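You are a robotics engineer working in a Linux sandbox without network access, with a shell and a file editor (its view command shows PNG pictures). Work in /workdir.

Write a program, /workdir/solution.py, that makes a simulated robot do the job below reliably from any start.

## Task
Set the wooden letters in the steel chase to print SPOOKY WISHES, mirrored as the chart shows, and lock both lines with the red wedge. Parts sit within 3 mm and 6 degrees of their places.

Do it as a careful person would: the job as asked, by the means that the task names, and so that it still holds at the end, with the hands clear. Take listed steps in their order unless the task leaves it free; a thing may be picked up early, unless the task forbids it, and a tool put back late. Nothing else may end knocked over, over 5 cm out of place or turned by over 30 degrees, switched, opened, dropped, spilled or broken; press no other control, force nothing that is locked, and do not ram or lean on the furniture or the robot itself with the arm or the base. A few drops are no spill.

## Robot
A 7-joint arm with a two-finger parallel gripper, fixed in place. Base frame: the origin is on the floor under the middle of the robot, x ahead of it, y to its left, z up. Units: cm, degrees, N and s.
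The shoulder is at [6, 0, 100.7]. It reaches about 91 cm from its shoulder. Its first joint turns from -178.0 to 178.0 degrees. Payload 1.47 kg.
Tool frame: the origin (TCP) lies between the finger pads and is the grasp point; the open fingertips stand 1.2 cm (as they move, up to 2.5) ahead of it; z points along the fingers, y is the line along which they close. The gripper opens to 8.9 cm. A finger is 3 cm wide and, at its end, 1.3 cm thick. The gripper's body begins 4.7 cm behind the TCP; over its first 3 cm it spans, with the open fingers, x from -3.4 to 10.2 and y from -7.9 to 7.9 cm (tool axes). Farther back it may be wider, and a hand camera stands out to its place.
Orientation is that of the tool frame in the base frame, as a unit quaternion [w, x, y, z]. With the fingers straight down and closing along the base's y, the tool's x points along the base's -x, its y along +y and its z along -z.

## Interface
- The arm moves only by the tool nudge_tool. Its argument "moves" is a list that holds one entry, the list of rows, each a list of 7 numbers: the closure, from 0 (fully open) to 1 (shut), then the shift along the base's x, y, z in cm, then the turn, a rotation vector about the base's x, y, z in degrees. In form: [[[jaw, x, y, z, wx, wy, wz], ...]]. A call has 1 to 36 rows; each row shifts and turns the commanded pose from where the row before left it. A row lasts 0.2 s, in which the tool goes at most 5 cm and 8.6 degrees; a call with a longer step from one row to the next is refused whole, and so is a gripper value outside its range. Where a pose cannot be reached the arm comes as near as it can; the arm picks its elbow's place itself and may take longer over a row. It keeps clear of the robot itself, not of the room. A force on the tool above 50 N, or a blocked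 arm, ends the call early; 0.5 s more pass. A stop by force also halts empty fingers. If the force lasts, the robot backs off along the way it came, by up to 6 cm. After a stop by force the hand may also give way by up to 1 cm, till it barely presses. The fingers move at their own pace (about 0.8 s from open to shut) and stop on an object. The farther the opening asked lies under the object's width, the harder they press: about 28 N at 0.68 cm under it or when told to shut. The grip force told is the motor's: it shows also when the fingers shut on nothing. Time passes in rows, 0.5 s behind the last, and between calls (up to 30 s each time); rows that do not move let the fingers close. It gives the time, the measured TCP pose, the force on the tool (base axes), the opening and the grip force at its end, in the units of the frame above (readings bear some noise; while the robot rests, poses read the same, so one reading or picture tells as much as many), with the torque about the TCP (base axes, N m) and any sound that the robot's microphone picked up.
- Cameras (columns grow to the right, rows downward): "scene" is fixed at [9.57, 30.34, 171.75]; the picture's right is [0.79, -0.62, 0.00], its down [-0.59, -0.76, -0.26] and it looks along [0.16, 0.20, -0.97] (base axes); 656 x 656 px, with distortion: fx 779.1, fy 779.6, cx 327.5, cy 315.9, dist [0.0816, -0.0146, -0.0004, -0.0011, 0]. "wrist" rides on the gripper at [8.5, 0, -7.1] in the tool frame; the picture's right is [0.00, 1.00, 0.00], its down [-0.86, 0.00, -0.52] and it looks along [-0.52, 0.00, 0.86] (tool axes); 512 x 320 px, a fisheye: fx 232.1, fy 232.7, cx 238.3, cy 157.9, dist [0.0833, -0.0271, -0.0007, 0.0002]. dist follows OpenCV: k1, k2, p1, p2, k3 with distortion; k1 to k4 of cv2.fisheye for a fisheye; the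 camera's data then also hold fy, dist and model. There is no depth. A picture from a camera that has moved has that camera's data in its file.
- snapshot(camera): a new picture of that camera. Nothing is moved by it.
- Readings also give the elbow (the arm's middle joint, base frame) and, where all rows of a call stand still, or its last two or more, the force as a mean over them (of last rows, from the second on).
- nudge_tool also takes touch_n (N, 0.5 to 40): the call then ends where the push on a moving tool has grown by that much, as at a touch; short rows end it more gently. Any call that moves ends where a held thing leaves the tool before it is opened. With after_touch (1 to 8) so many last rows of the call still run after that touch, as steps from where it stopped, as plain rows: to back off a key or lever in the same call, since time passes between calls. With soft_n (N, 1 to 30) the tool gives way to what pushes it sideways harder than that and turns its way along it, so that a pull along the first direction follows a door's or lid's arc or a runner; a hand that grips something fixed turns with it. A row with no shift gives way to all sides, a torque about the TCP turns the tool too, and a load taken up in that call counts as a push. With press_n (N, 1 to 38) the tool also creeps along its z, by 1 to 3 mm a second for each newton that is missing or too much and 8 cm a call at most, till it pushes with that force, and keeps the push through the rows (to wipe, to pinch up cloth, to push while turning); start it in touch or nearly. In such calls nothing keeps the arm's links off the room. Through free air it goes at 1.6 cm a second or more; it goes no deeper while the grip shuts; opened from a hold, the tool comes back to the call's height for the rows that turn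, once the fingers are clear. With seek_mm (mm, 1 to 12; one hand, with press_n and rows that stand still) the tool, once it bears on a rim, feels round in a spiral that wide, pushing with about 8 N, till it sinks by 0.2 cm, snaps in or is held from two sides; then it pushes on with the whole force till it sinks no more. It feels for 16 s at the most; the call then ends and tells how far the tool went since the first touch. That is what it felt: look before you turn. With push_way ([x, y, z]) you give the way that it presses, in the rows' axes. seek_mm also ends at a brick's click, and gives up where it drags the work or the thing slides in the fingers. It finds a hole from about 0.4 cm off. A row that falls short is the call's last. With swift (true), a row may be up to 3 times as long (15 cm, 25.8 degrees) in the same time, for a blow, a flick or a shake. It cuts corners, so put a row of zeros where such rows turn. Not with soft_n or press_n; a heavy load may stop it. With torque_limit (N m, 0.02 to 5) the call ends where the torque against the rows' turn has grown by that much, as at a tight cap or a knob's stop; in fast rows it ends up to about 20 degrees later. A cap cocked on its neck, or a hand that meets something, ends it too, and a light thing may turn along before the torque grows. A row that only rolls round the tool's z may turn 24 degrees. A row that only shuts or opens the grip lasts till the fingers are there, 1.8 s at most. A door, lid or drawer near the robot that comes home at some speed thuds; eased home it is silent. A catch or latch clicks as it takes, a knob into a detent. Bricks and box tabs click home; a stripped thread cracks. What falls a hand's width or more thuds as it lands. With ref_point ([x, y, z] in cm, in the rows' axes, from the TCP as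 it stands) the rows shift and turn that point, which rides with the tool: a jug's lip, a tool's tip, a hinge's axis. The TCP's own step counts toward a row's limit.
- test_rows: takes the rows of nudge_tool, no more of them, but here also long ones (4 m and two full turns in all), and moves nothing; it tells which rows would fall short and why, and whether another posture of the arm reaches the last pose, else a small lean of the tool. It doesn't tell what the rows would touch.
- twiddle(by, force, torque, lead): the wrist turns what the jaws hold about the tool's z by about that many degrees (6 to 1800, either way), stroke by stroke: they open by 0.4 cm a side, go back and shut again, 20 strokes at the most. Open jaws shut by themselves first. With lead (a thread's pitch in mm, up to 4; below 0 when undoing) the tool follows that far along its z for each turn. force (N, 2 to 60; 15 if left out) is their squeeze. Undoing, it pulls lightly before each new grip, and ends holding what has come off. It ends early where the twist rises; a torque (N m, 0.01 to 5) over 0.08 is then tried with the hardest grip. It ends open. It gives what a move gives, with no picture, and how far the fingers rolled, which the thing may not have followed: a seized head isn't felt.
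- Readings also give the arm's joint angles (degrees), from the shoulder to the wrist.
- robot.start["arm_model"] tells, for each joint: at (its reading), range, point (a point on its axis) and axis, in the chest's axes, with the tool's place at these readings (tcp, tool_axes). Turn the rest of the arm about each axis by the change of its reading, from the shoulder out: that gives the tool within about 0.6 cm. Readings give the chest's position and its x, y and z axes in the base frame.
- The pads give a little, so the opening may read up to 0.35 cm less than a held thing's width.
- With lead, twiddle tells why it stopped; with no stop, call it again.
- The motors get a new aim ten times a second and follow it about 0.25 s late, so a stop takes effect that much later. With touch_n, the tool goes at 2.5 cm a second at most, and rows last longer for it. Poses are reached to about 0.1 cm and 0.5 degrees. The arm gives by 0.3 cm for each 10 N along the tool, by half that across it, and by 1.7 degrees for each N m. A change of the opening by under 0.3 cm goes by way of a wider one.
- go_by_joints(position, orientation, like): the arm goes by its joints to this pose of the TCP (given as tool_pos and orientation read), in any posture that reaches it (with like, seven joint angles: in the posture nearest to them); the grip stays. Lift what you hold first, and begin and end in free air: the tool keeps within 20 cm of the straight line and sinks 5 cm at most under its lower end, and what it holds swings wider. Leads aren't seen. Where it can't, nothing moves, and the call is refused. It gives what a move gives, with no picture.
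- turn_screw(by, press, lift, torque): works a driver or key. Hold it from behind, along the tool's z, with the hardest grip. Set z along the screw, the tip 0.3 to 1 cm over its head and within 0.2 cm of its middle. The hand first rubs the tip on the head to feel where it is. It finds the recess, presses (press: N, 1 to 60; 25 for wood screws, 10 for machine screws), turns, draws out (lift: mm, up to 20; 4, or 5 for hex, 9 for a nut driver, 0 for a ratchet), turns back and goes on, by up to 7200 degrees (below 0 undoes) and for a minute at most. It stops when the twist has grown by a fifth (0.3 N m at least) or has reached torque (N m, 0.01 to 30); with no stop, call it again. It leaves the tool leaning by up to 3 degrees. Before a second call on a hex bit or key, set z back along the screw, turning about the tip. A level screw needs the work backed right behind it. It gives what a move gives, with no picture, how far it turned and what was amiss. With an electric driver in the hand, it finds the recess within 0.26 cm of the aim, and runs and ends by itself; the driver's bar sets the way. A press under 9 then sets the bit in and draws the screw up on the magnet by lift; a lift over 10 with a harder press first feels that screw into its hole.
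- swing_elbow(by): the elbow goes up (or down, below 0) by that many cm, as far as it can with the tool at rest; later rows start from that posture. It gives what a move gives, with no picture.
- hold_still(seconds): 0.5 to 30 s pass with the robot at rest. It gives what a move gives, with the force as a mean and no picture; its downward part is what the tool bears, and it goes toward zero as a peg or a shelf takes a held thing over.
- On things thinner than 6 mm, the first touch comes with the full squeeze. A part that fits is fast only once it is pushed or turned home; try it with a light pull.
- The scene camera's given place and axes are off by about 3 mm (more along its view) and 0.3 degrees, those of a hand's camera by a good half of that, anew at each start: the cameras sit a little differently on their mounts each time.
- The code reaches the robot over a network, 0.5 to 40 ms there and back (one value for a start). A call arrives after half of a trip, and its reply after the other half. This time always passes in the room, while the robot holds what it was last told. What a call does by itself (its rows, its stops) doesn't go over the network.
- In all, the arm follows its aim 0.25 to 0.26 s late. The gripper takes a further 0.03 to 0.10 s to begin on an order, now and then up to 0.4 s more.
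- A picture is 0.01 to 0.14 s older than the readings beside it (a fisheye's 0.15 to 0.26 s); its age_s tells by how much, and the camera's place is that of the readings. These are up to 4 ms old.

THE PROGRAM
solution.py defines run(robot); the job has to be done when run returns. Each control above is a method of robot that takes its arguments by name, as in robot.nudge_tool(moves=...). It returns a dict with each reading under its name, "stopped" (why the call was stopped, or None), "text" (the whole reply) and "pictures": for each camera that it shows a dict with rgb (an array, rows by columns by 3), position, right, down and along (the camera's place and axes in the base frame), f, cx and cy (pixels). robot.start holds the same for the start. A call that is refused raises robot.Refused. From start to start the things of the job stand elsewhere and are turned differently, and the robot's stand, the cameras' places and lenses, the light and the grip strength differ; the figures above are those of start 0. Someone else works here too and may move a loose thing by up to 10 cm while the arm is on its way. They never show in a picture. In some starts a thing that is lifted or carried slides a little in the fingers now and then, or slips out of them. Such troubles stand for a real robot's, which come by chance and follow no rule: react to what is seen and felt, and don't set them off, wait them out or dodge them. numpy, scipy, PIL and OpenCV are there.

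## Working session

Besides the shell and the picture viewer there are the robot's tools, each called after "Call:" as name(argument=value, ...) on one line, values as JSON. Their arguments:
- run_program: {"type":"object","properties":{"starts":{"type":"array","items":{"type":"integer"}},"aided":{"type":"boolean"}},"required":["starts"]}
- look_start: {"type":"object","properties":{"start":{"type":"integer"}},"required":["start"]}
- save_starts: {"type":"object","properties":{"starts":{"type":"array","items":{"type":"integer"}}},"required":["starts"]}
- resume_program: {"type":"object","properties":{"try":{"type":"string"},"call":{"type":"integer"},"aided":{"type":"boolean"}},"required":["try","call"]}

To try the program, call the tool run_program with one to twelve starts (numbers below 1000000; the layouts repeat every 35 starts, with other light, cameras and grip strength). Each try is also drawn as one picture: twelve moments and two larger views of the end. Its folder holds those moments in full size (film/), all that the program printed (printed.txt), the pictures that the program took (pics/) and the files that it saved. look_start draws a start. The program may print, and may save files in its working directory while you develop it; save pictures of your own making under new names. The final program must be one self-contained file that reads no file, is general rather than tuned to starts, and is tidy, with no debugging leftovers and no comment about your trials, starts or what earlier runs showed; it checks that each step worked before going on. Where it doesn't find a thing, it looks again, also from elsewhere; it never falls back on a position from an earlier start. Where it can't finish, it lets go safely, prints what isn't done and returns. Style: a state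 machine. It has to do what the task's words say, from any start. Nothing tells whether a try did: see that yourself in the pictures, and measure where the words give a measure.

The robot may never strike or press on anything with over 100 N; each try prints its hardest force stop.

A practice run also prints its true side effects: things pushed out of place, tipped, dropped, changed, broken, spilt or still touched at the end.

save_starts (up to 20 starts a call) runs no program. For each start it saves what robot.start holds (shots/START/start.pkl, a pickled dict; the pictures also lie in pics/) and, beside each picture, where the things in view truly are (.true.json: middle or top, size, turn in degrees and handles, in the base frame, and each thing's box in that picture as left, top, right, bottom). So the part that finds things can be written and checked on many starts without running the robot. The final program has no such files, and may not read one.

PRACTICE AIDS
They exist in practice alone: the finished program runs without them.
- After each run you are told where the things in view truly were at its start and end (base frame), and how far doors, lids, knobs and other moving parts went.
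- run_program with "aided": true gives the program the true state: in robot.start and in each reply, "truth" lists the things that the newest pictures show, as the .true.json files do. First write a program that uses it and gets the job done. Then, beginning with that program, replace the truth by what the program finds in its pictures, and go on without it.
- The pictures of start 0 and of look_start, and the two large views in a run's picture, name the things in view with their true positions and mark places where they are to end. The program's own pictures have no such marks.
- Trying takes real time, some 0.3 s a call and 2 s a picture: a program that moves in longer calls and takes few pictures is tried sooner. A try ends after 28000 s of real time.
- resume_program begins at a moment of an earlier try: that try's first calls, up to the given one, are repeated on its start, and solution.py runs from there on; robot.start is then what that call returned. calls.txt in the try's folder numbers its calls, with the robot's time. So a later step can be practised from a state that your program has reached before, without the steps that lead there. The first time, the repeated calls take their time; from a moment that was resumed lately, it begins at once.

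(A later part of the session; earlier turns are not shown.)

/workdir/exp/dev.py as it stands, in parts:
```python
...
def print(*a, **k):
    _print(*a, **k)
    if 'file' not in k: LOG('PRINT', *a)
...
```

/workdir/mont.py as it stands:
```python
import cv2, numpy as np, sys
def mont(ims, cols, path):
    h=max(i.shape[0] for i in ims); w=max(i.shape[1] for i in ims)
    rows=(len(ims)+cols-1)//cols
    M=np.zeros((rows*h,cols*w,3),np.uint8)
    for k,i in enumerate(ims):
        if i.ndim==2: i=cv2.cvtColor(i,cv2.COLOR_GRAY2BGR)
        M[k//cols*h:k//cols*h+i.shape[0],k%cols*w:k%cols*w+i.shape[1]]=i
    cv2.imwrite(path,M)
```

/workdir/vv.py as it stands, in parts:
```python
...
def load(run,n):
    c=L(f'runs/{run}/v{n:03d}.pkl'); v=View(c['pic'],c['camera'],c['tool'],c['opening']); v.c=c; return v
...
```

```bash
cd /workdir && cat src/g_job*
```

```text
# ---------------------------------------------------------------- the job

# Places in the chase's frame to look at: the usual ones, then those for a part that is still missing.
STATIONS = ((17, 10), (33, 12), (34, -1), (18, -1))
FAR_STATIONS = ((0, 0), (-15, 0), (10, 17), (26, 18), (41, 16), (42, 2), (26, 4), (-24, 8))
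MOST_STEPS, MOST_TROUBLES = 700, 30


class Job:
    """The state machine: each state does one step, checks it and returns the next state."""

    def __init__(self, robot):
        self.robot, self.arm, self.bench = robot, Arm(robot), Bench()
        self.planner = Planner(self.arm, self.bench)
        self.views, self.leads, self.plan, self.line = [], [], None, 0
        self.holding, self.unwound, self.done = False, False, False
        self.tries, self.searches, self.pushes = 0, 0, 0

    def run(self):
        state, troubles = self.locate, 0
        for _ in range(MOST_STEPS):
            try:
                state = state()
            except (Trouble, self.robot.Refused) as trouble:
                print(f"{state.__name__}: {trouble}")
                troubles += 1
                state = self.recover if troubles < MOST_TROUBLES else None
            if state is None:
                break
        self.retire()

    # ------------------------------------------------------------ shared steps

    def travel(self, goal):
        load = (self.plan.part, self.plan.grasp) if self.holding else ()
        self.arm.move(*self.planner.route(goal, *load))

    def look(self):
        view = self.arm.look()
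        self.bench.absorb(view, keep=self.plan and self.plan.part)
        self.views = self.views[-11:] + [view]
        return view

    def look_at(self, point, distance, unlike=(), pitches=STEEP + SLANTING):
        """A new view of a point, or None if the hand can't get one."""
        viewpoint = self.planner.viewpoint(point, distance, unlike, pitches)
        if viewpoint is None:
            return None
        self.travel(viewpoint)
        return self.look()

    def look_down_on(self, part, unlike=()):
        """A steep view of a part from as near as the hand can get one, or None."""
        views = (self.look_at(part.middle, distance, unlike, STEEP) for distance in (15.5, 18, 22))
        return next(filter(None, views), None)

    def rise(self):
        self.arm.move(raised(self.arm.aim, APPROACH), step=0.8)

    def forget(self, part, lead):
        """Gives up what is known of a loose part; the next search begins at the lead."""
        self.bench.loose = [other for other in self.bench.loose if other is not part]
        self.bench.disturbed, self.views, self.searches = True, [], 0
        self.leads.append(lead)

    def holds_square(self):
        """Whether the fingers stand as far apart as the planned grasp is wide."""
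        return abs(self.arm.opening - self.plan.grasp.width) < 0.4

    def assert_held(self):
        if not self.arm.holds() or self.plan.final and not self.holds_square():
            raise Trouble(f"{self.plan.part.name} has slipped")

    def identify(self, colour, spot):
        """Looks at an unknown thing from several sides and notes it if it is one of the missing parts."""
        views = []
        for _ in range(4):
            view = self.look_at(spot, 21, [spot + Z * 21] + [view.eye for view in views])
            views += [view] if view else []
            spots = [other for other in self.bench.strays(views, colour) if np.linalg.norm(other - spot) < 4]
            names = {name for name in self.bench.missing() if colour_of(name) == colour}
            if not spots or not names:
                return
            spot = np.mean(spots, 0)
        likeness, T, name = max(((*find_loose(views, name, spot, self.bench.scene()), name) for name in names),
                                key=lambda result: result[0])
        part = Part(name, T)
        if likeness > 0.35 and (self.bench.disturbed or part.on_mat or name == WEDGE):
            self.bench.loose.append(part)

    # ------------------------------------------------------------ finding things

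    def locate(self):
        """Finds the chase and the chart from high above."""
        picture = self.robot.snapshot(camera="scene")["pictures"]["scene"]
        mat = find_mat([View(picture, camera_of(picture))])
        bearings = [bearing_of((self.arm.tool if mat is None else mat)[:3, 3] - ARM_ROOT), 75, 40, 5, -30, -65]
        for count, bearing in enumerate(bearings):
            (self.arm.move if count else self.arm.elbow_up)(outlook(bearing, 28))
            views = [self.arm.look()]
            mat = find_mat(views)
            chase = None if mat is None else find_chase(views, mat)
            for x, y in () if chase is None else ((-1, -5), (-9, -8), (7, -8)):
                self.arm.move(chase @ down([x, y, 25], 270, 25))
                views.append(self.arm.look())
                chart = find_chart(views[-1:], chase)
                if chart is not None and (closer := find_chase(views[-1:], chase)) is not None:
                    self.bench.chase, self.bench.chart = closer, chart
                    return self.survey
        print("the chase and its chart were not found")
        return None

    def survey(self):
        """Reads the letters on the mat and finds the wedge's holder."""
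        bench = self.bench
        for x, y in STATIONS:
            self.look_at(carry(bench.chase, [x, y, 1]), 27)
        bench.holder = find_holder(self.views, bench.chase, placed(bench.chart, CHART))
        bench.loose = [part for part in bench.loose if not bench.sunk(part.name, part.pose)]
        return self.search

    def search(self):
        """Looks for missing parts: where one was lost, at unknown things, then all over the bench."""
        for point in self.leads:
            self.look_at(point, 24)
        self.leads, examined = [], []
        for station in (None, *FAR_STATIONS, *STATIONS):
            if station and self.bench.missing():
                self.look_at(carry(self.bench.chase, [*station, 1]), 25)
            for colour in ("red", "wood"):
                for spot in self.bench.strays(self.views, colour):
                    sought = any(colour_of(name) == colour for name in self.bench.missing())
                    if sought and all(np.linalg.norm(spot - other) > 2.5 for other in examined):
                        examined.append(spot)
                        self.identify(colour, spot)
        self.searches = self.searches + 1 if self.bench.missing() else 0
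        return self.choose

    # ------------------------------------------------------------ fetching a part

    def choose(self):
        """Picks the next part and the way to move it."""
        wanted = self.bench.wanted()
        if not wanted:
            self.done = True
            return None
        if self.arm.bent_back and not self.unwound:
            return self.unwind
        if self.bench.missing() and self.searches < 2:
            return self.search
        on_chase = [part for part in self.bench.loose if np.all(abs(self.bench.local(part.middle)[:2]) < (8.3, 5.1))]
        if not on_chase and max(map(self.bench.slack, (0, 1))) > 0.22 and self.pushes < 3:
            return self.close_gap
        parts = on_chase or [part for part in self.bench.loose if part.name in wanted]
        parts.sort(key=lambda part: (part.name != WEDGE, wanted.get(part.name) or 0,
                                     np.linalg.norm(part.middle - self.arm.aim[:3, 3])))
        neighbours = [other for part in parts for other in self.bench.loose
                      if other is not part and np.linalg.norm(other.middle - part.middle) < 6]
        for part in parts + neighbours:
            self.plan = self.planner.plan_for(part)
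            if self.plan:
                self.tries = 0
                return self.study if part.name == "S" and part.upright and not part.studied else self.approach
        if self.bench.missing() and self.searches < 4:
            return self.search
        print(f"no way was found to fetch {' or '.join(wanted)}")
        return None

    def unwind(self):
        """Takes the wrist back to its usual posture, high over the bench."""
        self.unwound = True
        self.look_at(carry(self.bench.chase, [22, 4, 1]), 27)
        high = outlook(bearing_of(self.arm.aim[:3, 3] - ARM_ROOT), 0)
        self.travel(down(high[:3, 3], yaw_of(self.arm.aim)))
        self.arm.elbow_up(high)
        self.planner.verdicts.clear()
        return self.choose

    def study(self):
        """Tells the head of an S from its foot, by their slight difference in steep, close views."""
        part, eyes, lead = self.plan.part, [], 0.0
        poses = [part.pose, part.pose @ spin(Z * 180)]
        while abs(lead) < 0.009 and len(eyes) < 3 and (view := self.look_down_on(part, eyes)):
            poses, scores = zip(*[match_letter(view, "S", T, -0.05) for T in poses])
            if max(scores) < 0.8:
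                raise Trouble("S is not where it was seen")
            lead += scores[0] - scores[1]
            eyes.append(view.eye)
        part.name, part.pose, part.studied = "S", poses[int(lead < 0)], True
        self.plan = part in self.bench.loose and self.planner.plan_for(part)
        return self.approach if self.plan else self.choose

    def confirm(self, view, part):
        """Whether a close view shows the part where it is thought to be; corrects its pose and name."""
        others = self.bench.scene(part)
        if part.name != WEDGE and part.upright:
            score, name, T = read_block(view, part.pose)
            legible = score > 0.8 and stands(view, name, T, others)
            if legible:
                part.revise(name, T)
            return legible
        part.pose = fit([view], part.pose, SHAPES[part.name], (0.3, 0.3, 0, 0, 0, 3), others, part.name)[0]
        return fills(view, part.name, part.pose, others) > 0.6

    def approach(self):
        """Goes over the part and makes sure, from close by, what it is and where; if it is hidden there, from above."""
        part, name = self.plan.part, self.plan.part.name
        self.arm.grip(self.plan.opening)
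        self.travel(raised(self.plan.pick, APPROACH))
        hidden = not self.confirm(self.look(), part)
        if hidden and not ((view := self.look_down_on(part)) and self.confirm(view, part)) or part not in self.bench.loose:
            raise Trouble(f"{name} is not where it was seen")
        known = part.name == name and (part.studied or name != "S" or not part.upright)
        self.plan = known and self.planner.plan_for(part)
        if not self.plan:
            return self.choose
        self.tries += 1
        return self.grasp if hidden or self.plan.starts_at(self.arm.aim) or self.tries > 3 else self.approach

    def grasp(self):
        plan = self.plan
        if abs(self.arm.opening - plan.opening) > 0.25:
            self.arm.grip(plan.opening)
        self.travel(raised(plan.pick, APPROACH))
        if self.arm.feel(plan.pick, 5, 0.35) > 0.3:
            raise Trouble(f"the fingers met something on the way down to {plan.part.name}")
        self.arm.grip(plan.grasp.width - 0.8)
        if not self.holds_square():
            self.arm.grip(plan.opening)
            raise Trouble(f"the fingers did not close on {plan.part.name}")
        self.holding, self.tries = True, 0
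        self.arm.move(raised(self.arm.aim, APPROACH), step=1.0, rest=0)
        return self.bring

    def bring(self):
        self.travel(raised(self.plan.place, HOVER))
        self.assert_held()
        return self.insert if self.plan.final else self.set_down

    def put_aside(self):
        """Takes a part that doesn't go in to the mat, for a new grasp."""
        plan = self.planner.onto_mat(self.plan.part, held=self.plan.grasp)
        if plan is None:
            raise Trouble(f"no place was found to put {self.plan.part.name} down")
        self.plan = plan
        return self.bring

    # ------------------------------------------------------------ setting it

    def refit_chase(self, view):
        """Moves the chase, with what is set in it, to where this view shows it."""
        bench = self.bench
        T, share = fit([view], bench.chase, CHASE, (0.25, 0.25, 0, 0, 0, 0.3),
                       [item for item in bench.scene() if item[1] not in CHASE])
        if share > 0.4:
            for part in bench.set_parts():
                part.pose = T @ inv(bench.chase) @ part.pose
            bench.chase = T

    def slid_down(self, view):
        """How much lower than planned this view shows the part hanging in the fingers."""
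        part = self.plan.part
        sight = Sight([view], part.name, part.middle, self.bench.scene(part), margin=1.5)
        return max(np.arange(0, 1.7, 0.1), key=lambda slid: sight.compare(raised(part.pose, -slid))[0])

    def insert(self):
        """Aims anew at the part's place and lowers it into the chase by feel."""
        plan, part, arm = self.plan, self.plan.part, self.arm
        view = arm.look(empty=False)
        part.pose = view.tool @ inv(plan.grasp.tool)
        self.refit_chase(view)
        plan.goal = self.planner.entry(part.name, plan.line, plan.grasp)[0]
        seat = plan.place
        arm.move(raised(seat, HOVER), step=0.6, rest=0)
        short = arm.feel(raised(seat, 0.1), 3)
        if (0.8 if part.name == WEDGE else 0.55) < short < RIM:
            arm.seek()
            short = arm.tool[2, 3] - seat[2, 3] - 0.1
        if short > 0.55 and (slid := self.slid_down(view)) > 0.6:
            seat, short = raised(seat, slid), short - slid
        if short < 0.8 and part.name == WEDGE:
            short = arm.feel(raised(arm.aim, seat[2, 3] - arm.aim[2, 3] - 0.9), 20, 0.1) - 0.7
        self.assert_held()
        if short < 0.55:
            return self.release if part.name == WEDGE else self.slide
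        arm.move(raised(arm.aim, seat[2, 3] + HOVER - arm.aim[2, 3]), step=0.6)
        self.tries += 1
        return self.insert if self.tries < 2 else self.put_aside

    def slide(self):
        """Slides a letter up to the one before it; with a finger between the two, away from it."""
        plan, arm, bench = self.plan, self.arm, self.bench
        front = bench.local((arm.tool @ inv(plan.grasp.tool))[:3, 3])[0] + WIDTHS[plan.part.name] / 2
        way = bench.line_end(plan.line) + bench.slack(plan.line) - front + 0.5
        if plan.grasp.crosswise and bench.lines[plan.line]:
            way = -0.4
        arm.feel(pose(bench.chase[:3, 0] * way) @ arm.aim, 4, 0.12)
        return self.release

    def let_go(self):
        """Opens the fingers a little and gives where the part was left."""
        arm = self.arm
        left = arm.tool @ inv(self.plan.grasp.tool)
        arm.grip(max(self.plan.grasp.width, arm.opening) + RELEASE)
        self.holding, self.unwound, self.pushes, self.views = False, False, 0, []
        self.plan.part.trust, self.plan.part.handled = 0.0, True
        return left

    def set_down(self):
        """Lowers a part onto the mat; unless it then stands upright as planned, it is looked at anew."""
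        plan, part = self.plan, self.plan.part
        self.planner.used.append(plan.goal)
        self.arm.move(raised(plan.place, HOVER), step=0.6, rest=0)
        as_planned = self.arm.feel(raised(plan.place, -0.1), 4) < 0.8 and self.holds_square()
        shift = (self.let_go() - plan.goal)[:3, 3] * [1, 1, 0]
        part.pose = laid_flat(part.name, pose(shift) @ plan.goal, Obstacles([]))
        if not (as_planned and part.upright):
            self.forget(part, part.middle)
        self.rise()
        return self.choose

    def release(self):
        plan, along = self.plan, self.bench.chase[:3, 0]
        shift = (self.let_go() - plan.goal)[:3, 3] @ along
        plan.part.pose = pose(along * shift) @ plan.goal
        self.bench.set(plan.part, plan.line)
        self.line = plan.line
        self.rise()
        return self.check

    def seated(self, view, part):
        """Whether this view shows a set part standing square in its place; notes where a letter is in its line."""
        bench = self.bench
        if part.name == WEDGE:
            T, share = fit([view], part.pose, SHAPES[WEDGE], (0.2, 0.2, 0.2, 0, 0, 2), bench.scene(part))
            distance, angle = apart(T, bench.chase @ WEDGE_PLACE)
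            return share > 0.5 and distance < 0.4 and angle < 5
        line = int(part in bench.lines[1])
        before = bench.lines[line][:bench.lines[line].index(part)]
        home = HALF_LENGTH - sum(WIDTHS[other.name] for other in before) - WIDTHS[part.name] / 2
        T, score = max((match_letter(view, part.name, T, -0.05) for T in (part.pose, bench.in_line(line, home))),
                       key=lambda found: found[1])
        along = bench.local(T[:3, 3])[0]
        place = bench.in_line(line, along)
        distance, angle = apart(T, place)
        seen = score > 0.82 and along < home + 0.35 and distance < 0.22 and angle < 8
        seen = seen and stands(view, part.name, place, bench.scene(part))
        if seen:
            part.pose = place
        return seen

    def check(self):
        """Makes sure that the part and its neighbour stand in their places; towards the end, that all do."""
        bench = self.bench
        complete = set(bench.wanted()) <= {WEDGE}
        unseen, eyes = bench.set_parts() if complete else bench.lines[self.line][-2:], []
        for count in range(complete, 5):
            if unseen:
                point = np.mean([part.middle for part in unseen], 0)
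                view = self.look_at(point, 21, eyes, STEEP if count < 3 else SLANTING) if count else self.arm.look()
                if view:
                    self.refit_chase(view)
                    unseen = [part for part in unseen if not self.seated(view, part)]
                    eyes += [view.eye] * (count > 0)
        for part in unseen:
            bench.unset(part)
            self.leads.append(part.middle)
        if unseen:
            raise Trouble(f"not seen in place: {' '.join(part.name for part in unseen)}")
        return self.choose

    def close_gap(self):
        """Pushes a line together with the shut fingers."""
        line = max((0, 1), key=self.bench.slack)
        part, slack, along = self.bench.lines[line][-1], self.bench.slack(line), self.bench.chase[:3, 0]
        self.pushes, self.line = self.pushes + 1, line
        self.arm.grip(0)
        behind = self.planner.push(part)
        if behind is None:
            return self.choose
        self.travel(raised(behind, HOVER))
        if self.arm.feel(behind, 4, 0.35) < 0.3:
            short = self.arm.feel(pose(along * (slack + 1.0)) @ behind, 5, 0.15)
            part.pose = pose(along * np.clip(slack + 0.6 - short, 0, slack)) @ part.pose
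            self.arm.move(behind, step=0.5, rest=0)
        self.rise()
        self.arm.grip(5.0)
        return self.check

    # ------------------------------------------------------------ trouble and the end

    def recover(self):
        """After trouble: goes on with a part that is still held, or lifts the hand and looks for the part anew."""
        bench, arm, plan = self.bench, self.arm, self.plan
        if bench.chase is None:
            return self.locate
        bench.disturbed = True
        self.planner.verdicts.clear()
        if self.holding and arm.holds():
            self.tries += 1
            arm.move(raised(arm.aim, 2), step=0.8)
            if self.tries > 3:
                return self.drop_off
            return self.bring if self.tries < 2 and plan.final and self.holds_square() else self.put_aside
        if plan and plan.part in bench.loose:
            self.forget(plan.part, np.r_[arm.tool[:2, 3], BENCH_HEIGHT + 1] if self.holding else plan.part.middle)
            self.planner.failed += [] if self.holding else [plan.pick]
        self.holding, self.plan, self.views, self.searches = False, None, [], 0
        if arm.aim[2, 3] < BENCH_HEIGHT + 10:
            self.rise()
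        return self.choose

    def drop_off(self):
        """Lowers what is held straight down till it rests on something, and lets it go."""
        self.arm.feel(raised(self.arm.aim, BENCH_HEIGHT - self.arm.aim[2, 3]), 4, 0.3)
        self.forget(self.plan.part, carry(self.let_go(), Z))
        self.rise()
        return self.choose

    def retire(self):
        """Puts down what is held, takes the hand clear and says what is left undone."""
        arm = self.arm
        try:
            if self.holding:
                self.drop_off()
            arm.move(raised(arm.aim, max(0.0, BENCH_HEIGHT + 18 - arm.aim[2, 3])), step=2.0)
        except (Trouble, self.robot.Refused) as trouble:
            print(f"retire: {trouble}")
        if self.done:
            print("SPOOKY WISHES is set and locked.")
        else:
            lines = " / ".join("".join(part.name for part in parts) or "-" for parts in self.bench.lines)
            print(f"Not finished. Set so far: {lines}; the wedge is {'in' if self.bench.wedge else 'not in'}.")


def run(robot):
    Job(robot).run()
```

```bash
cd /workdir && ls runs/ runs/024_start118 runs/024_start118/film | head -60; cat lg.sh show.sh build.sh; cat exp/dev.py; python -c "
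import pickle
d=pickle.load(open('shots/0/start.pkl','rb'))
print(d['arm_model'])
print(d.keys())
"
```

```text
runs/:
002_start1
004_start0
005_start0
006_start0
007_start0
008_start0
009_start0
010_start1
010_start15
010_start19
010_start20
010_start22
010_start25
010_start26
010_start29
010_start3
010_start32
010_start4
010_start5
011_start0
012_start0
013_start0
014_start0
015_start15
015_start20
015_start32
015_start5
016_start0
017_start0
018_start0
022_start1
022_start22
022_start25
022_start3
022_start4
022_start50
023_start1
023_start22
023_start25
023_start4
023_start46
023_start52
024_start107
024_start111
024_start113
024_start115
024_start117
024_start118
024_start119
024_start121
024_start125
024_start126

runs/024_start118:
calls.txt
film
film.png
log.txt
printed.txt
#!/bin/bash
# compact view of a log: states on one line, with notable lines kept
d=$(ls -td /workdir/runs/*$1 | head -1); echo -n "$(basename $d): "
python - $d/log.txt <<'PY'
import sys,re
out='';last=None;call=''
for l in open(sys.argv[1]):
    l=l.rstrip()
    m=re.match(r'\s+#(\d+) (\S+)',l)
    if m:
        call=m.group(1)
        if 'SHORT' in l or 'thud' in l or 'click' in l or 'above' in l or 'blocked' in l or 'left' in l or 'leave' in l: out+=' {'+re.sub(r'yaw.*J \[.*?\]','',l.strip())[:90]+'}'
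        elif ' n1  ' in l and ('stopped' in l): out+='*'
        continue
    if l.startswith('PRINT'): out+=' <<#'+call+l[5:]+'>>'; continue
    if l.startswith('  slack'): out+='('+l.split()[1]+')'; continue
    if 'find_held' in l:
        q=[float(x) for x in re.findall(r'-?\d+\.\d*',l)]
        if q[0]<.68 or max(map(abs,q[1:4]))>.33 or max(map(abs,q[4:]))>.01: out+='[%.2f d%.1f,%.1f,%.1f r%.0f]'%(*q[:4],max(map(abs,q[4:])))
        continue
    if 'read_block' in l:
        w=l.split(); out+='['+w[1]+w[2]+(' f'+w[-1] if w[2]=='S' else '')+']'; continue
    if 'find_loose' in l: out+='['+' '.join(l.split('|')[0].split()[1:])+']'; continue
    if l.startswith('  plan'):
        if last=='APPROACH':
            m=re.search(r'G \[.*?\] yaw (\S+) tilt (\S+)',l); out+='%s%d%s'%('x' if abs(abs(float(m.group(1)))-90)<45 else '|',round(float(m.group(2))),'>mat' if 'False' in l else '')
        continue
    if l.startswith('  loose'): out+=re.sub(r"[ ']|missing|\[\]",'',l[l.index('missing'):]); continue
    if l.startswith(' '): continue
    w=l.split() or ['?']; last=w[0]
    if w[0]=='APPROACH': out+='\n#'+call+' '+(w+[''])[1]+' '
    elif w[0] not in('CHOOSE','BRING','RELEASE','GRASP','SLIDE','LOCATE','SURVEY','RETIRE'): out+=' '+w[0].lower()[:3]
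o=out.replace(" ins"," i").replace(" che(","(").split("\n"); res=[]; key=lambda x:re.sub(r'[\d.#]','',x)
for x in o:
    if len(res)>1 and key(x)==key(res[-1]) and '>mat' in x: continue
    res.append(x)
t=" ".join(x[:330] for x in res); t=re.sub(r' <<#\d+ bring: x>> rec','',t); t=re.sub(r' yaw[^>]*>>','>>',t)
t=re.sub(r'#\d+ (\w) \[(0\.8[5-9]|0\.9\d)\1( f0.0(0[4-9]|[1-9]\d))?\](\|-?\d+) i(\*?)\(-?0\.[012]\d\)',r'\1\5\6',t)
t=t.replace('stopped in row','row').replace('the held thing left the tool','SLIP').replace('the arm was stopped on its way','stopped').replace('SPOOKY WISHES is set and locked.','DONE')
print(t[:1500]+(' ... '+t[-250:] if len(t)>1500 else ''))
PY
show(){ n=$(grep -nE "^ +#[0-9]+ " runs/$1/log.txt | awk -F'[# ]+' -v c=$2 '$2+0>=c{split($1,a,":"); print a[1]; exit}'); sed -n "$n,\$p" runs/$1/log.txt | grep -v " test " | head -$3 | cut -c1-${4:-150}; }
#!/bin/bash
cd /workdir
cat src/a_geom.py src/b_things.py src/c_view.py src/d_find.py src/d_letters.py src/d_loose.py src/e_arm.py src/f_bench.py src/f_plan.py src/g_job.py > final.py
if [ "$1" = final ]; then cp final.py solution.py; else cat final.py exp/dev.py "$@" > solution.py; fi
python -m py_compile solution.py && wc -l final.py


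# ================================================================ development wrapper
import pickle, time, traceback
np.set_printoptions(suppress=True, precision=2, linewidth=200)
_log = open('log.txt', 'w'); _J = None; _n = [0]; _t = [0.0]
def LOG(*a): print(*a, file=_log, flush=True)
def _uv(T):
    C = _J.bench.chase
    if C is None: return '%s yaw %.1f' % (T[:3, 3], yaw_of(T))
    return '%s yaw %.1f tilt %.0f' % (carry(inv(C), T[:3, 3]), wrap(yaw_of(T) - yaw_of(C)), tilt_of(T))
class Spy:
    def __init__(s, r): s.r = r; s.start = r.start; s.Refused = r.Refused; s.calls = 0; s.truth = None
    def __getattr__(s, name):
        def f(**k):
            out = getattr(s.r, name)(**k); s.calls += 1
            if name == 'snapshot': s.pic = out['pictures'][k['camera']]; s.truth = out.get('truth')
            elif name == 'test_rows':
                if 'would fall short' in out: LOG('    #%d test' % s.calls, str(out['would fall short'])[:140])
            else:
                _t[0] = out['time']; w, *v = out['orientation']; T = pose(out['tool_pos'], Rotation.from_quat([*v, w]).as_matrix())
                C = _J.bench.chase; R = np.eye(3) if C is None else C[:3, :3]
                LOG('    #%d %.0fs' % (s.calls, out['time']), name if name != 'nudge_tool' else 'n%d' % len(k['moves'][0]), k.get('touch_n', ''), _uv(T), 'F', (np.array(out['ft_force']) @ R).round(0), 'op', out['opening'],
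                    'J', np.round(out['joint angles']).astype(int)[[2, 4, 5, 6]], (out['stopped'] or '')[:70], 'SHORT' * ('out of reach' in out['text']), *[v for k2, v in out.items() if 'sound' in k2])
            return out
        return f
def _wrap_state(name):
    f = getattr(Job, name)
    def g(self):
        p = self.plan; t0 = time.process_time()
        LOG('%s %s' % (name.upper(), p.part.name if p else ''))
        r = f(self); p = self.plan
        if name in ('choose', 'approach', 'put_aside') and p: LOG('  plan', p.part.name, _uv(p.part.pose), '| G', p.grasp.tool[:3, 3], 'yaw %.1f tilt %.1f' % (yaw_of(p.grasp.tool), 180 - tilt_of(p.grasp.tool)), 'op %.1f' % p.opening, '| goal', _uv(p.goal), p.final, 'cpu %.1f' % (time.process_time() - t0))
        if name in ('survey', 'search'): LOG('  loose', *['%s%s%.0f/%.2f' % (q.name, self.bench.local(q.middle)[:2].round(0), tilt_of(q.pose), q.trust) for q in self.bench.loose], 'missing', self.bench.missing())
        if name == 'locate' and self.bench.chase is not None: LOG('  chase', self.bench.chase[:3, 3], yaw_of(self.bench.chase), 'chart', _uv(self.bench.chart))
        if name == 'check': LOG('  slack %.2f' % max(map(self.bench.slack, (0, 1)), key=abs))
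        return r
    g.__name__ = name; setattr(Job, name, g)
for _s in 'locate survey search choose study approach grasp bring put_aside insert slide set_down release check unwind close_gap recover drop_off retire'.split():
    _wrap_state(_s)
_look = Arm.look
def _look2(self, empty=True):
    assert _n[0] < 260, 'too many views'
    v = _look(self, empty); _n[0] += 1; b = _J.bench; P = lambda q: (q.name, q.pose, q.trust)
    pickle.dump(dict(pic=self.robot.pic, camera=v.camera, tool=v.tool, opening=self.opening, truth=self.robot.truth, chase=b.chase, chart=b.chart, holder=b.holder,
                     loose=[P(q) for q in b.loose], lines=[[P(q) for q in l] for l in b.lines], plan=_J.plan and (P(_J.plan.part), _J.plan.grasp.tool, _J.plan.goal, _J.plan.line)), open('v%03d.pkl' % _n[0], 'wb'))
    LOG('    #%d view %d' % (self.robot.calls, _n[0]), np.median(self.mount_errors, 0) if _n[0] in (1, 12) and self.mount_errors else '')
    return v
Arm.look = _look2
def _spy(name, show):
    f = globals()[name]
    def g(*a, **k):
        r = f(*a, **k); LOG('     ', name, show(a, r)); return r
    globals()[name] = g
def _true(name, T):
    t = _J.robot.truth or []; t = t.get('things', t) if isinstance(t, dict) else t; c = carry(T, Z * (2 if name == WEDGE else 1.15))
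    t = [x for x in t if ('wedge' if name == WEDGE else 'letter ' + name.lower()) in x['name']]
    if not t: return ''
    x = min(t, key=lambda x: np.linalg.norm(x['centre'] - c)); return 'err %.1f t%.0f/%s' % (np.linalg.norm(x['centre'] - c), tilt_of(T), x['tilt'])
_spy('find_loose', lambda a, r: '%s %.2f %s | %s spot %s' % (a[1], r[0], _true(a[1], r[1]), _uv(r[1]), a[2].tolist()))
_spy('read_block', lambda a, r: '%.2f %s %s flip %.3f' % (r[0], r[1], _uv(r[2]), r[0] - match_letter(a[0], r[1], r[2] @ spin(Z * 180), 0)[1]))
_print = print
def print(*a, **k):
    _print(*a, **k)
    if 'file' not in k: LOG('PRINT', *a)
def run(robot):
    global _J
    global MOST_TROUBLES, MOST_STEPS
    MOST_TROUBLES, MOST_STEPS = 14, 330
    _J = Job(Spy(robot))
    try: _J.run()
    except Exception: print(traceback.format_exc()[-900:])
    print('time %.0f calls %d views %d' % (_t[0], _J.robot.calls, _n[0]))Traceback (most recent call last):
  File "<string>", line 4, in <module>
    print(d['arm_model'])
          ~^^^^^^^^^^^^^
KeyError: 'arm_model'
```

```bash
cd /workdir && ls shots | head -50 | tr '\n' ' '; ls shots/0 shots/0/pics; python -c "
import json
d=json.load(open('shots/0/pics/000_scene.true.json'))
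print(json.dumps(d)[:3500])
"
```

```text
0 1 10 11 12 13 14 15 16 17 18 19 2 20 21 22 23 24 25 26 27 28 29 3 30 31 32 33 34 4 5 6 7 8 9 shots/0:
pics
start.pkl

shots/0/pics:
000_scene.json
000_scene.png
000_scene.true.json
000_wrist.json
000_wrist.png
000_wrist.true.json
{"time_s": 0.0, "things": [{"name": "letter s block", "centre": [32.0, 42.9, 76.2], "size": [1.8, 2.8, 2.3], "yaw": 135.0, "tilt": 0, "foot_top_z": [75.0, 77.3], "box": [397, 319, 415, 346]}, {"name": "letter p block", "centre": [39.2, 52.6, 76.2], "size": [2.0, 2.8, 2.3], "yaw": 106.0, "tilt": 0, "foot_top_z": [75.0, 77.3], "box": [389, 228, 414, 258]}, {"name": "letter o block", "centre": [37.9, 64.2, 76.2], "size": [2.1, 2.8, 2.3], "yaw": -40.0, "tilt": 0, "foot_top_z": [75.0, 77.3], "box": [331, 171, 347, 197]}, {"name": "letter o block", "centre": [37.2, 40.9, 76.2], "size": [2.1, 2.8, 2.3], "yaw": -156.0, "tilt": 0, "foot_top_z": [75.0, 77.3], "box": [434, 307, 463, 334]}, {"name": "letter k block", "centre": [36.4, 56.6, 76.2], "size": [2.3, 2.8, 2.3], "yaw": 55.0, "tilt": 0, "foot_top_z": [75.0, 77.3], "box": [355, 221, 377, 244]}, {"name": "letter y block", "centre": [21.0, 52.9, 76.2], "size": [2.0, 2.8, 2.3], "yaw": 39.0, "tilt": 0, "foot_top_z": [75.0, 77.3], "box": [276, 313, 302, 336]}, {"name": "letter w block", "centre": [53.0, 49.0, 76.2], "size": [3.1, 2.8, 2.3], "yaw": 176.0, "tilt": 0, "foot_top_z": [75.0, 77.3], "box": [483, 186, 518, 219]}, {"name": "letter i block", "centre": [35.3, 68.5, 76.2], "size": [1.3, 2.8, 2.3], "yaw": 122.0, "tilt": 0, "foot_top_z": [75.0, 77.3], "box": [296, 158, 313, 184]}, {"name": "letter s block", "centre": [22.5, 58.1, 76.2], "size": [1.8, 2.8, 2.3], "yaw": 51.0, "tilt": 0, "foot_top_z": [75.0, 77.3], "box": [262, 277, 285, 295]}, {"name": "letter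 h block", "centre": [28.0, 56.5, 76.2], "size": [2.4, 2.8, 2.3], "yaw": 158.0, "tilt": 0, "foot_top_z": [75.0, 77.3], "box": [304, 256, 327, 285]}, {"name": "letter e block", "centre": [32.7, 61.2, 76.2], "size": [1.9, 2.8, 2.3], "yaw": 66.0, "tilt": 0, "foot_top_z": [75.0, 77.3], "box": [310, 211, 334, 234]}, {"name": "letter s block", "centre": [30.0, 49.5, 76.2], "size": [1.8, 2.8, 2.3], "yaw": 74.0, "tilt": 0, "foot_top_z": [75.0, 77.3], "box": [348, 290, 374, 314]}, {"name": "locking wedge", "centre": [44.2, 48.1, 77.0], "size": [1.6, 7.4, 4.0], "yaw": 93.0, "tilt": 0, "foot_top_z": [75.0, 79.0], "box": [428, 222, 480, 269]}]}
```

```bash
cd /workdir && python -c "
import pickle
d=pickle.load(open('shots/0/start.pkl','rb'))
print([k for k in d])
print(d['text'][:3000] if 'text' in d else '')
"; grep -rl arm_model --include=*.py . | head; ls runs/024_start118/film; head -c 1500 runs/024_start118/calls.txt; cat runs/024_start118/printed.txt | head -30
```

```text
['stopped', 'text', 'time', 'tool_pos', 'orientation', 'ft_force', 'wrist_torque', 'opening', 'grasp_force', 'joint angles', 'elbow', 'chest position', 'chest axes', 'pictures']
time: 0.0
tool_pos: [39.31, 24.46, 109.78]
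orientation: [0.0, 0.0, 1.0, 0.0]
ft_force: [0.1, 0.6, -0.2]
wrist_torque: [0.02, -0.02, -0.02]
opening: 8.9
grasp_force: 0.1
joint angles: [43.1, -12.5, -5.9, 108.6, -1.3, 83.9, -142.5]
elbow: [5.04, -1.17, 130.4]
chest position: [0.11, 0.0, 100.63]
chest axes: [[1.0, 0.0, 0.0], [0.0, 1.0, 0.0], [0.0, 0.0, 1.0]]
00_0s.png
01_19s.png
02_48s.png
03_75s.png
04_116s.png
05_145s.png
06_197s.png
07_247s.png
08_310s.png
09_399s.png
10_528s.png
11_624s.png
1 0.1 s snapshot
2 4.1 s go_by_joints
3 4.1 s snapshot
4 6.8 s nudge_tool
5 6.8 s snapshot
6 7.4 s test_rows
7 7.5 s test_rows
8 10.4 s nudge_tool
9 10.4 s snapshot
10 13.5 s test_rows
11 13.6 s test_rows
12 15.7 s nudge_tool
13 15.8 s snapshot
14 18.9 s test_rows
15 19.0 s test_rows
16 20.9 s nudge_tool
17 20.9 s snapshot
18 24.3 s test_rows
19 24.4 s test_rows
20 27.0 s nudge_tool
21 27.0 s snapshot
22 30.3 s test_rows
23 30.4 s test_rows
24 35.0 s nudge_tool
25 35.0 s snapshot
26 37.1 s test_rows
27 37.4 s test_rows
28 42.9 s nudge_tool
29 42.9 s snapshot
30 44.6 s test_rows
31 44.7 s test_rows
32 48.2 s nudge_tool
33 48.2 s snapshot
34 50.1 s test_rows
35 50.2 s test_rows
36 55.0 s nudge_tool
37 55.1 s test_rows
38 55.1 s test_rows
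39 58.7 s nudge_tool
40 58.7 s snapshot
41 61.6 s test_rows
42 61.7 s test_rows
43 64.0 s nudge_tool
44 64.0 s snapshot
45 66.3 s test_rows
46 66.4 s test_rows
47 69.1 s nudge_tool
48 69.1 s snapshot
49 70.9 s test_rows
50 71.0 s test_rows
51 75.3 s nudge_tool
52 75.3 s snapshot
53 76.6 s test_rows
54 76.7 s test_rows
55 80.2 s nudge_tool
56 80.2 s snapshot
57 81.9 s test_rows
58 82.2 s test_rows
59 89.9 s nudge_tool
60 90.8 s nudge_tool
61 90.8 s snapshot
62 91.8 s test_rows
63 91.9 s test_rows
64 93.8 s nudge_tool
65 93.8 s snapshot
66 109.0 s test_rows
67 109.0 s test_rows
68 109.1 s test_rows
69 112.8 s nudge_tool
70 112.8 s snapshot
71 114.0 s test_rows
72 114.1 s test_rows
73 116.0 s nudge_tool
74 116.0 s snapshot
75 117.4 s test_rows
76 search: the arm was stopped on its way
SPOOKY WISHES is set and locked.
time 624 calls 413 views 68
```

View /workdir/runs/024_start118/film.png

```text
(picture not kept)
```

```bash
cd /workdir && . ./show.sh; show 024_start118 20 45 190; python - <<'E'
from PIL import Image
ims=[Image.open(f'runs/024_start118/film/{n}.png') for n in ('02_48s','03_75s')]
w,h=ims[0].size
m=Image.new('RGB',(2*w,h)); [m.paste(i,(k*w,0)) for k,i in enumerate(ims)]; m.save('m.png'); print(w,h)
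E
```

```text
    #20 27s n10  [18.09 -6.32 18.4 ] yaw -89.9 tilt 158 F [ 0. -1. -0.] op 8.89 J [ -6 -14  30  23]  
    #21 view 6 
  loose O[29. 12.]0/0.83 W[20. 16.]0/0.83 S[17. -2.]0/0.83 Y[23. -4.]0/0.85 K[12. -2.]0/0.81 S[23.  3.]0/0.83 S[34.  5.]0/0.83 H[13.  5.]0/0.84 P[17. 12.]0/0.81 I[13. 10.]0/0.82 O[28.  1.]0/
SEARCH 
    #24 35s n20  [32.58 14.87 13.03] yaw -30.1 tilt 155 F [0. 0. 1.] op 8.89 J [-22  -8  77 -59]  
    #25 view 7 
    #28 43s n25  [40.83 14.25 12.98] yaw -150.1 tilt 155 F [-0.  0. -0.] op 8.89 J [-32  38  99  28]  
    #29 view 8 
    #32 48s n15  [37.69  7.88 12.94] yaw 119.8 tilt 155 F [ 1. -0. -0.] op 8.89 J [-53  53  40  93]  
    #33 view 9 
    #36 55s n36  [34.06  9.3  12.67] yaw -79.0 tilt 155 F [ 0. -0. -0.] op 8.89 J [-28   9  91 -26] stopped in row 22: the arm was blocked; the commanded pose is now the  
PRINT search: the arm was stopped on its way
RECOVER 
CHOOSE 
SEARCH 
    #39 59s n15  [ 0.13 -5.19 16.31] yaw -90.4 tilt 158 F [ 0. -1.  0.] op 8.89 J [ -4 -25  32  57]  
    #40 view 10 
    #43 64s n9  [-15.01  -5.3   16.29] yaw -89.9 tilt 158 F [-0.  0. -0.] op 8.89 J [ -2 -26  40  69]  
    #44 view 11 
    #47 69s n11  [10.22 11.46 16.31] yaw -90.0 tilt 158 F [ 0.  0. -0.] op 8.89 J [ -8 -10  28  25]  
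    #48 view 12 [ 0.04 -0.13 -0.01]
    #51 75s n19  [40.84 14.51 12.98] yaw -149.9 tilt 155 F [ 0. -0. -0.] op 8.89 J [-15  26  97  33]  
    #52 view 13 
    #55 80s n15  [37.76  7.91 12.99] yaw 120.1 tilt 155 F [-1.  0. -0.] op 8.89 J [-28  44  35  99]  
    #56 view 14 
    #59 90s n36  [30.89 13.14 13.  ] yaw 0.1 tilt 155 F [ 0.  0. -0.] op 8.89 J [ -9 -25  58 -74]  
    #60 91s n2  [30.89 13.12 12.98] yaw -0.2 tilt 155 F [ 0. -0.  0.] op 8.89 J [ -9 -25  58 -74]  
    #61 view 15 
    #64 94s n7  [32.8   9.86 13.04] yaw 30.0 tilt 155 F [-0.  0.  1.] op 8.89 J [ -7 -33  37 -97]  
    #65 view 16 
      find_loose wedge 0.84 err 0.1 t0/0 | [36.15 12.32 -0.  ] yaw 176.3 tilt 0 spot [54.260383878818985, 32.010344357789855, 76.40000000000062]
  loose O[29. 12.]0/0.88 W[20. 16.]0/0.84 S[17. -2.]0/0.85 Y[23. -4.]0/0.86 K[12. -2.]0/0.83 S[23.  3.]0/0.87 S[34.  5.]0/0.85 H[14.  5.]0/0.86 P[17. 12.]0/0.85 I[13. 10.]0/0.83 O[28.  1.]0/
CHOOSE 
  plan S [34.39  5.34 -0.  ] yaw 126.8 tilt 0 | G [0.   0.2  3.65] yaw -90.0 tilt 0.0 op 3.2 | goal [5.74 2.35 0.5 ] yaw 0.0 tilt 0 True cpu 0.7
STUDY S
    #69 113s n16  [39.62  5.39  6.85] yaw 0.0 tilt 158 F [ 0. -0. -0.] op 8.89 J [  -4   26   58 -130]  
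    #70 view 17 
    #73 116s n7  [40.82  5.4   5.57] yaw -0.2 tilt 145 F [-0.  1. -1.] op 8.89 J [  -2   34   69 -138]  
    #74 view 18 
APPROACH S
    #76 119s n1  [40.82  5.39  5.57] yaw -0.2 tilt 145 F [-0.  0.  0.] op 3.19 J [  -2   34   69 -138]  
    #78 122s n15  [34.14  5.29  6.63] yaw 37.5 tilt 180 F [-0. -0.  1.] op 3.19 J [  -1    1   41 -138]  
    #79 view 19 
      read_block 0.90 S [34.4   5.42 -0.  ] yaw 128.9 tilt 0 flip 0.009
  plan S [34.4   5.42 -0.  ] yaw 128.9 tilt 0 | G [0.   0.2  3.65] yaw -90.0 tilt 0.0 op 3.2 | goal [5.74 2.35 0.5 ] yaw 0.0 tilt 0 True cpu 1.8
640 400
```

View /workdir/m.png

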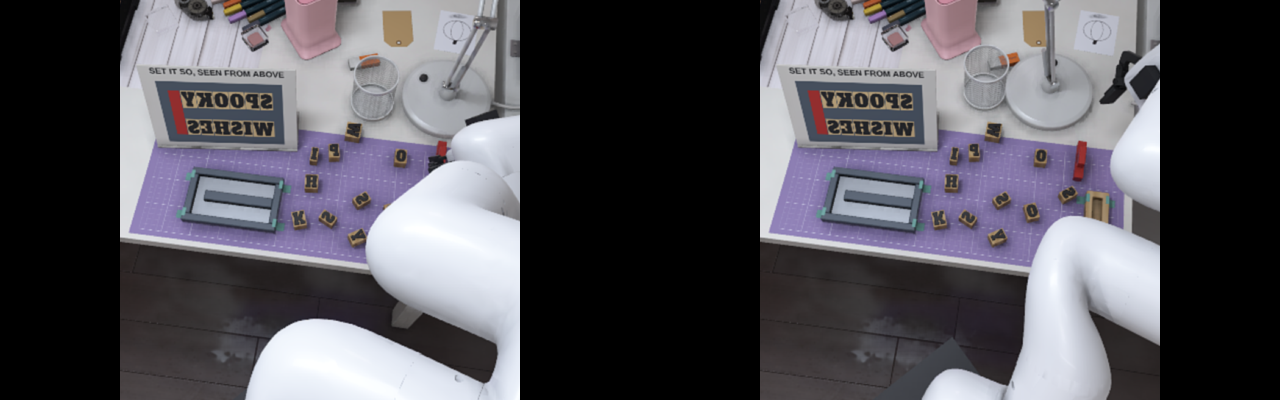

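```bash
cd /workdir && cat vv.py | head -70; python - <<'E'
import json,glob,collections
c=collections.Counter()
for f in glob.glob('shots/*/pics/*.true.json'):
    for t in json.load(open(f))['things']: c[t['name']]+=1
print(c)
E
python - <<'E'
from PIL import Image
ims=[Image.open(f'/workdir/shots/{n}/pics/000_scene.png') for n in (0,3,13,20,26,31)]
m=Image.new('RGB',(3*656,2*656)); [m.paste(i,(k%3*656,k//3*656)) for k,i in enumerate(ims)]; m.resize((1476,984)).save('/workdir/m.png')
E
```

```text
from tv import *
def load(run,n):
    c=L(f'runs/{run}/v{n:03d}.pkl'); v=View(c['pic'],c['camera'],c['tool'],c['opening']); v.c=c; return v
def plain(v,z=2,crop=None): return draw(v,[],z,crop)
def around(v,p,w=160,h=120):
    u=v.project(np.array(p)); return (int(np.clip(u[0]-w/2,0,512-w)),int(np.clip(u[1]-h/2,0,320-h)),w,h)
def truth(v,name=''):
    C=v.c['chase']; t=v.c['truth']
    if t is None: return []
    if isinstance(t,dict): t=t.get('things',t)
    return [x for x in t if name in x['name']]
if __name__=='__main__':
    run=sys.argv[1]; z=float(sys.argv[2]); ns=[int(a) for a in sys.argv[3:]]
    ims=[]
    for n in ns:
        im=plain(load(run,n),z); cv2.putText(im,str(n),(5,20),0,.7,(0,255,255),2); ims.append(im)
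    mont(ims,2 if len(ims)<=6 else 3,'m.png')
def bench_of(v):
    b=Bench(); c=v.c; b.chase,b.chart,b.holder=c['chase'],c['chart'],c['holder']
    b.loose=[Part(*q) for q in c['loose']]; b.lines=tuple([Part(*q) for q in l] for l in c['lines']); return b
Counter({'letter s block': 210, 'letter o block': 140, 'letter p block': 70, 'letter k block': 70, 'letter y block': 70, 'letter w block': 70, 'letter i block': 70, 'letter h block': 70, 'letter e block': 70, 'locking wedge': 70, 'pen pot': 30, 'type chart': 22, 'desk lamp': 18, 'desk lamp switch': 12, 'swing lid': 2})
```

View /workdir/m.png

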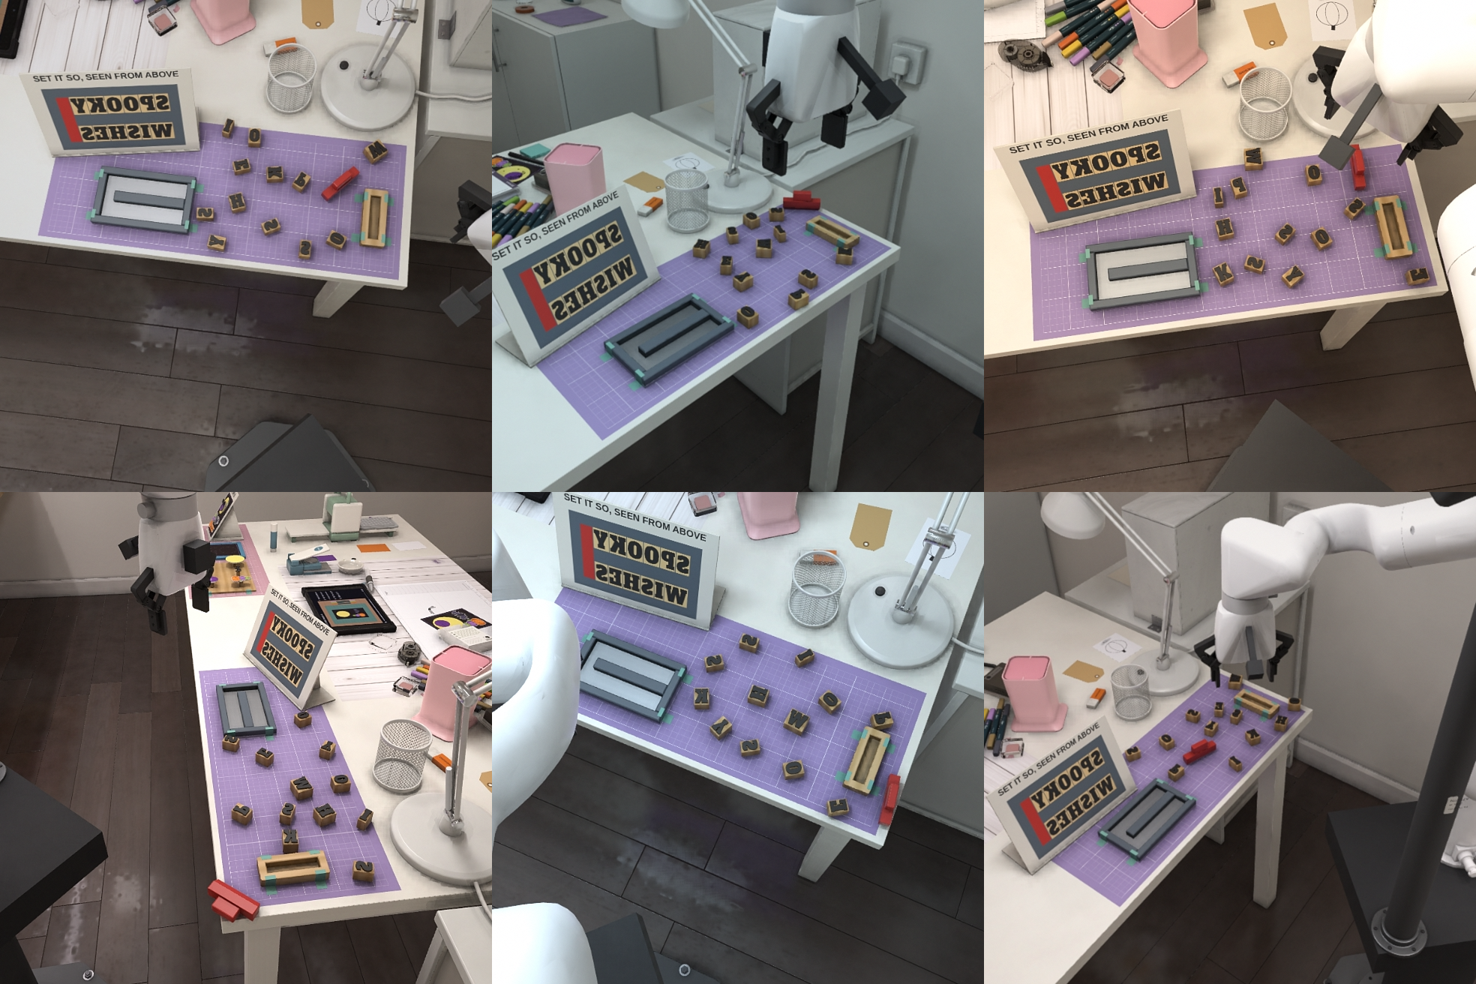

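```bash
cd /workdir && cat tv.py | head -40; python - <<'E'
import json,glob
for f in sorted(glob.glob('shots/*/pics/*.true.json')):
    for t in json.load(open(f))['things']:
        if 'lamp' in t['name'] and 'switch' not in t['name'] and f.split('/')[1] in ('0','3','13','20','26','31','1','5'): print(f.split('/')[1],f[-16:-10],{k:v for k,v in t.items() if k not in('name',)})
E
ls *.pkl; python -c "
import pickle
for f in ('tp.pkl','world010.pkl'):
    d=pickle.load(open(f,'rb')); print(f,type(d),list(d)[:40] if isinstance(d,dict) else len(d))
"
```

```text
import pickle,json,time,glob,sys
for f in sorted(glob.glob('src/[a-g]_*.py')): exec(compile(open(f).read(),f,'exec'))
from mont import mont
L=lambda p:pickle.load(open(p,'rb'))
def toolof(c):
    q=c['orientation']; return pose(c['tool_pos'],Rotation.from_quat([*q[1:],q[0]]).as_matrix())
def mkview(f,fix=np.eye(4)):
    c=L(f); T=toolof(c); o=c['opening'] or 8.9
    v=View(c,T@fix@inv(T)@camera_of(c),placed(T,finger_shape(o)+link_shape(o))); v.tool=T; v.c=c; v.opening=o; return v
def draw(v,items,z=2,crop=None):
    im=cv2.resize(np.clip(255*(v.rgb[:,:,::-1]/255)**.75,0,255).astype(np.uint8),None,fx=z,fy=z,interpolation=cv2.INTER_CUBIC)
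    for T,solids,letter,others in items:
        if T is None: continue
        p,n,m=visible_edges(v,T,solids,letter,others)
        for u in v.project(carry(T,p)): cv2.circle(im,(int((u[0]+.5)*z*16-8),int((u[1]+.5)*z*16-8)),14,(0,255,0),-1,cv2.LINE_AA,4)
    if crop: x,y,w,h=crop; im=im[int(y*z):int((y+h)*z),int(x*z):int((x+w)*z)]
    return im
NOM=pose([8.48,0,-7.05],np.column_stack([Y,[-np.cos(np.radians(31.1)),0,-np.sin(np.radians(31.1))],[-np.sin(np.radians(31.1)),0,np.cos(np.radians(31.1))]]))
def mkview(f,fix=np.eye(4)):
    c=L(f); T=toolof(c); o=c['opening'] or 8.9
    T[:3,3]=(T[:3,3]+(camera_of(c)@inv(NOM))[:3,3])/2
    v=View(c,T@fix@NOM,T,o); v.c=c; v.opening=o; return v
np.set_printoptions(suppress=True,precision=2,linewidth=150)
def ff(v):
    h=v.hand; v.hand=placed(v.tool,link_shape(v.opening))
    T,share=fit([v],v.tool,finger_shape(v.opening),(.3,.3,.3,0,0,0),others=(),axes=v.tool,reaches=(7,5,3,2)); v.hand=h
    return inv(T)@v.tool,share
13 _scene {'centre': [71.0, 49.1, 97.8], 'size': [17.0, 37.4, 45.6], 'yaw': 135.0, 'tilt': 0, 'foot_top_z': [75.0, 120.6], 'box': [410, -29, 529, 188]}
13 _wrist {'centre': [71.0, 49.1, 97.8], 'size': [17.0, 37.4, 45.6], 'yaw': 135.0, 'tilt': 0, 'foot_top_z': [75.0, 120.6], 'box': [252, 147, 344, 318]}
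5 _scene {'centre': [63.9, 63.2, 97.8], 'size': [17.0, 37.4, 45.6], 'yaw': 135.0, 'tilt': 0, 'foot_top_z': [75.0, 120.6], 'box': [123, -30, 313, 271]}
5 _wrist {'centre': [63.9, 63.2, 97.8], 'size': [17.0, 37.4, 45.6], 'yaw': 135.0, 'tilt': 0, 'foot_top_z': [75.0, 120.6], 'box': [289, 148, 367, 218]}
blk0.pkl
fix010.pkl
gly0.pkl
mount010.pkl
ref0.pkl
s_samples.pkl
seat.pkl
stand0.pkl
stand1.pkl
tp.pkl
world010.pkl
tp.pkl <class 'tuple'> 2
world010.pkl <class 'dict'> [1, 3, 4, 5, 15, 19, 20, 22, 25, 26, 29, 32]
```

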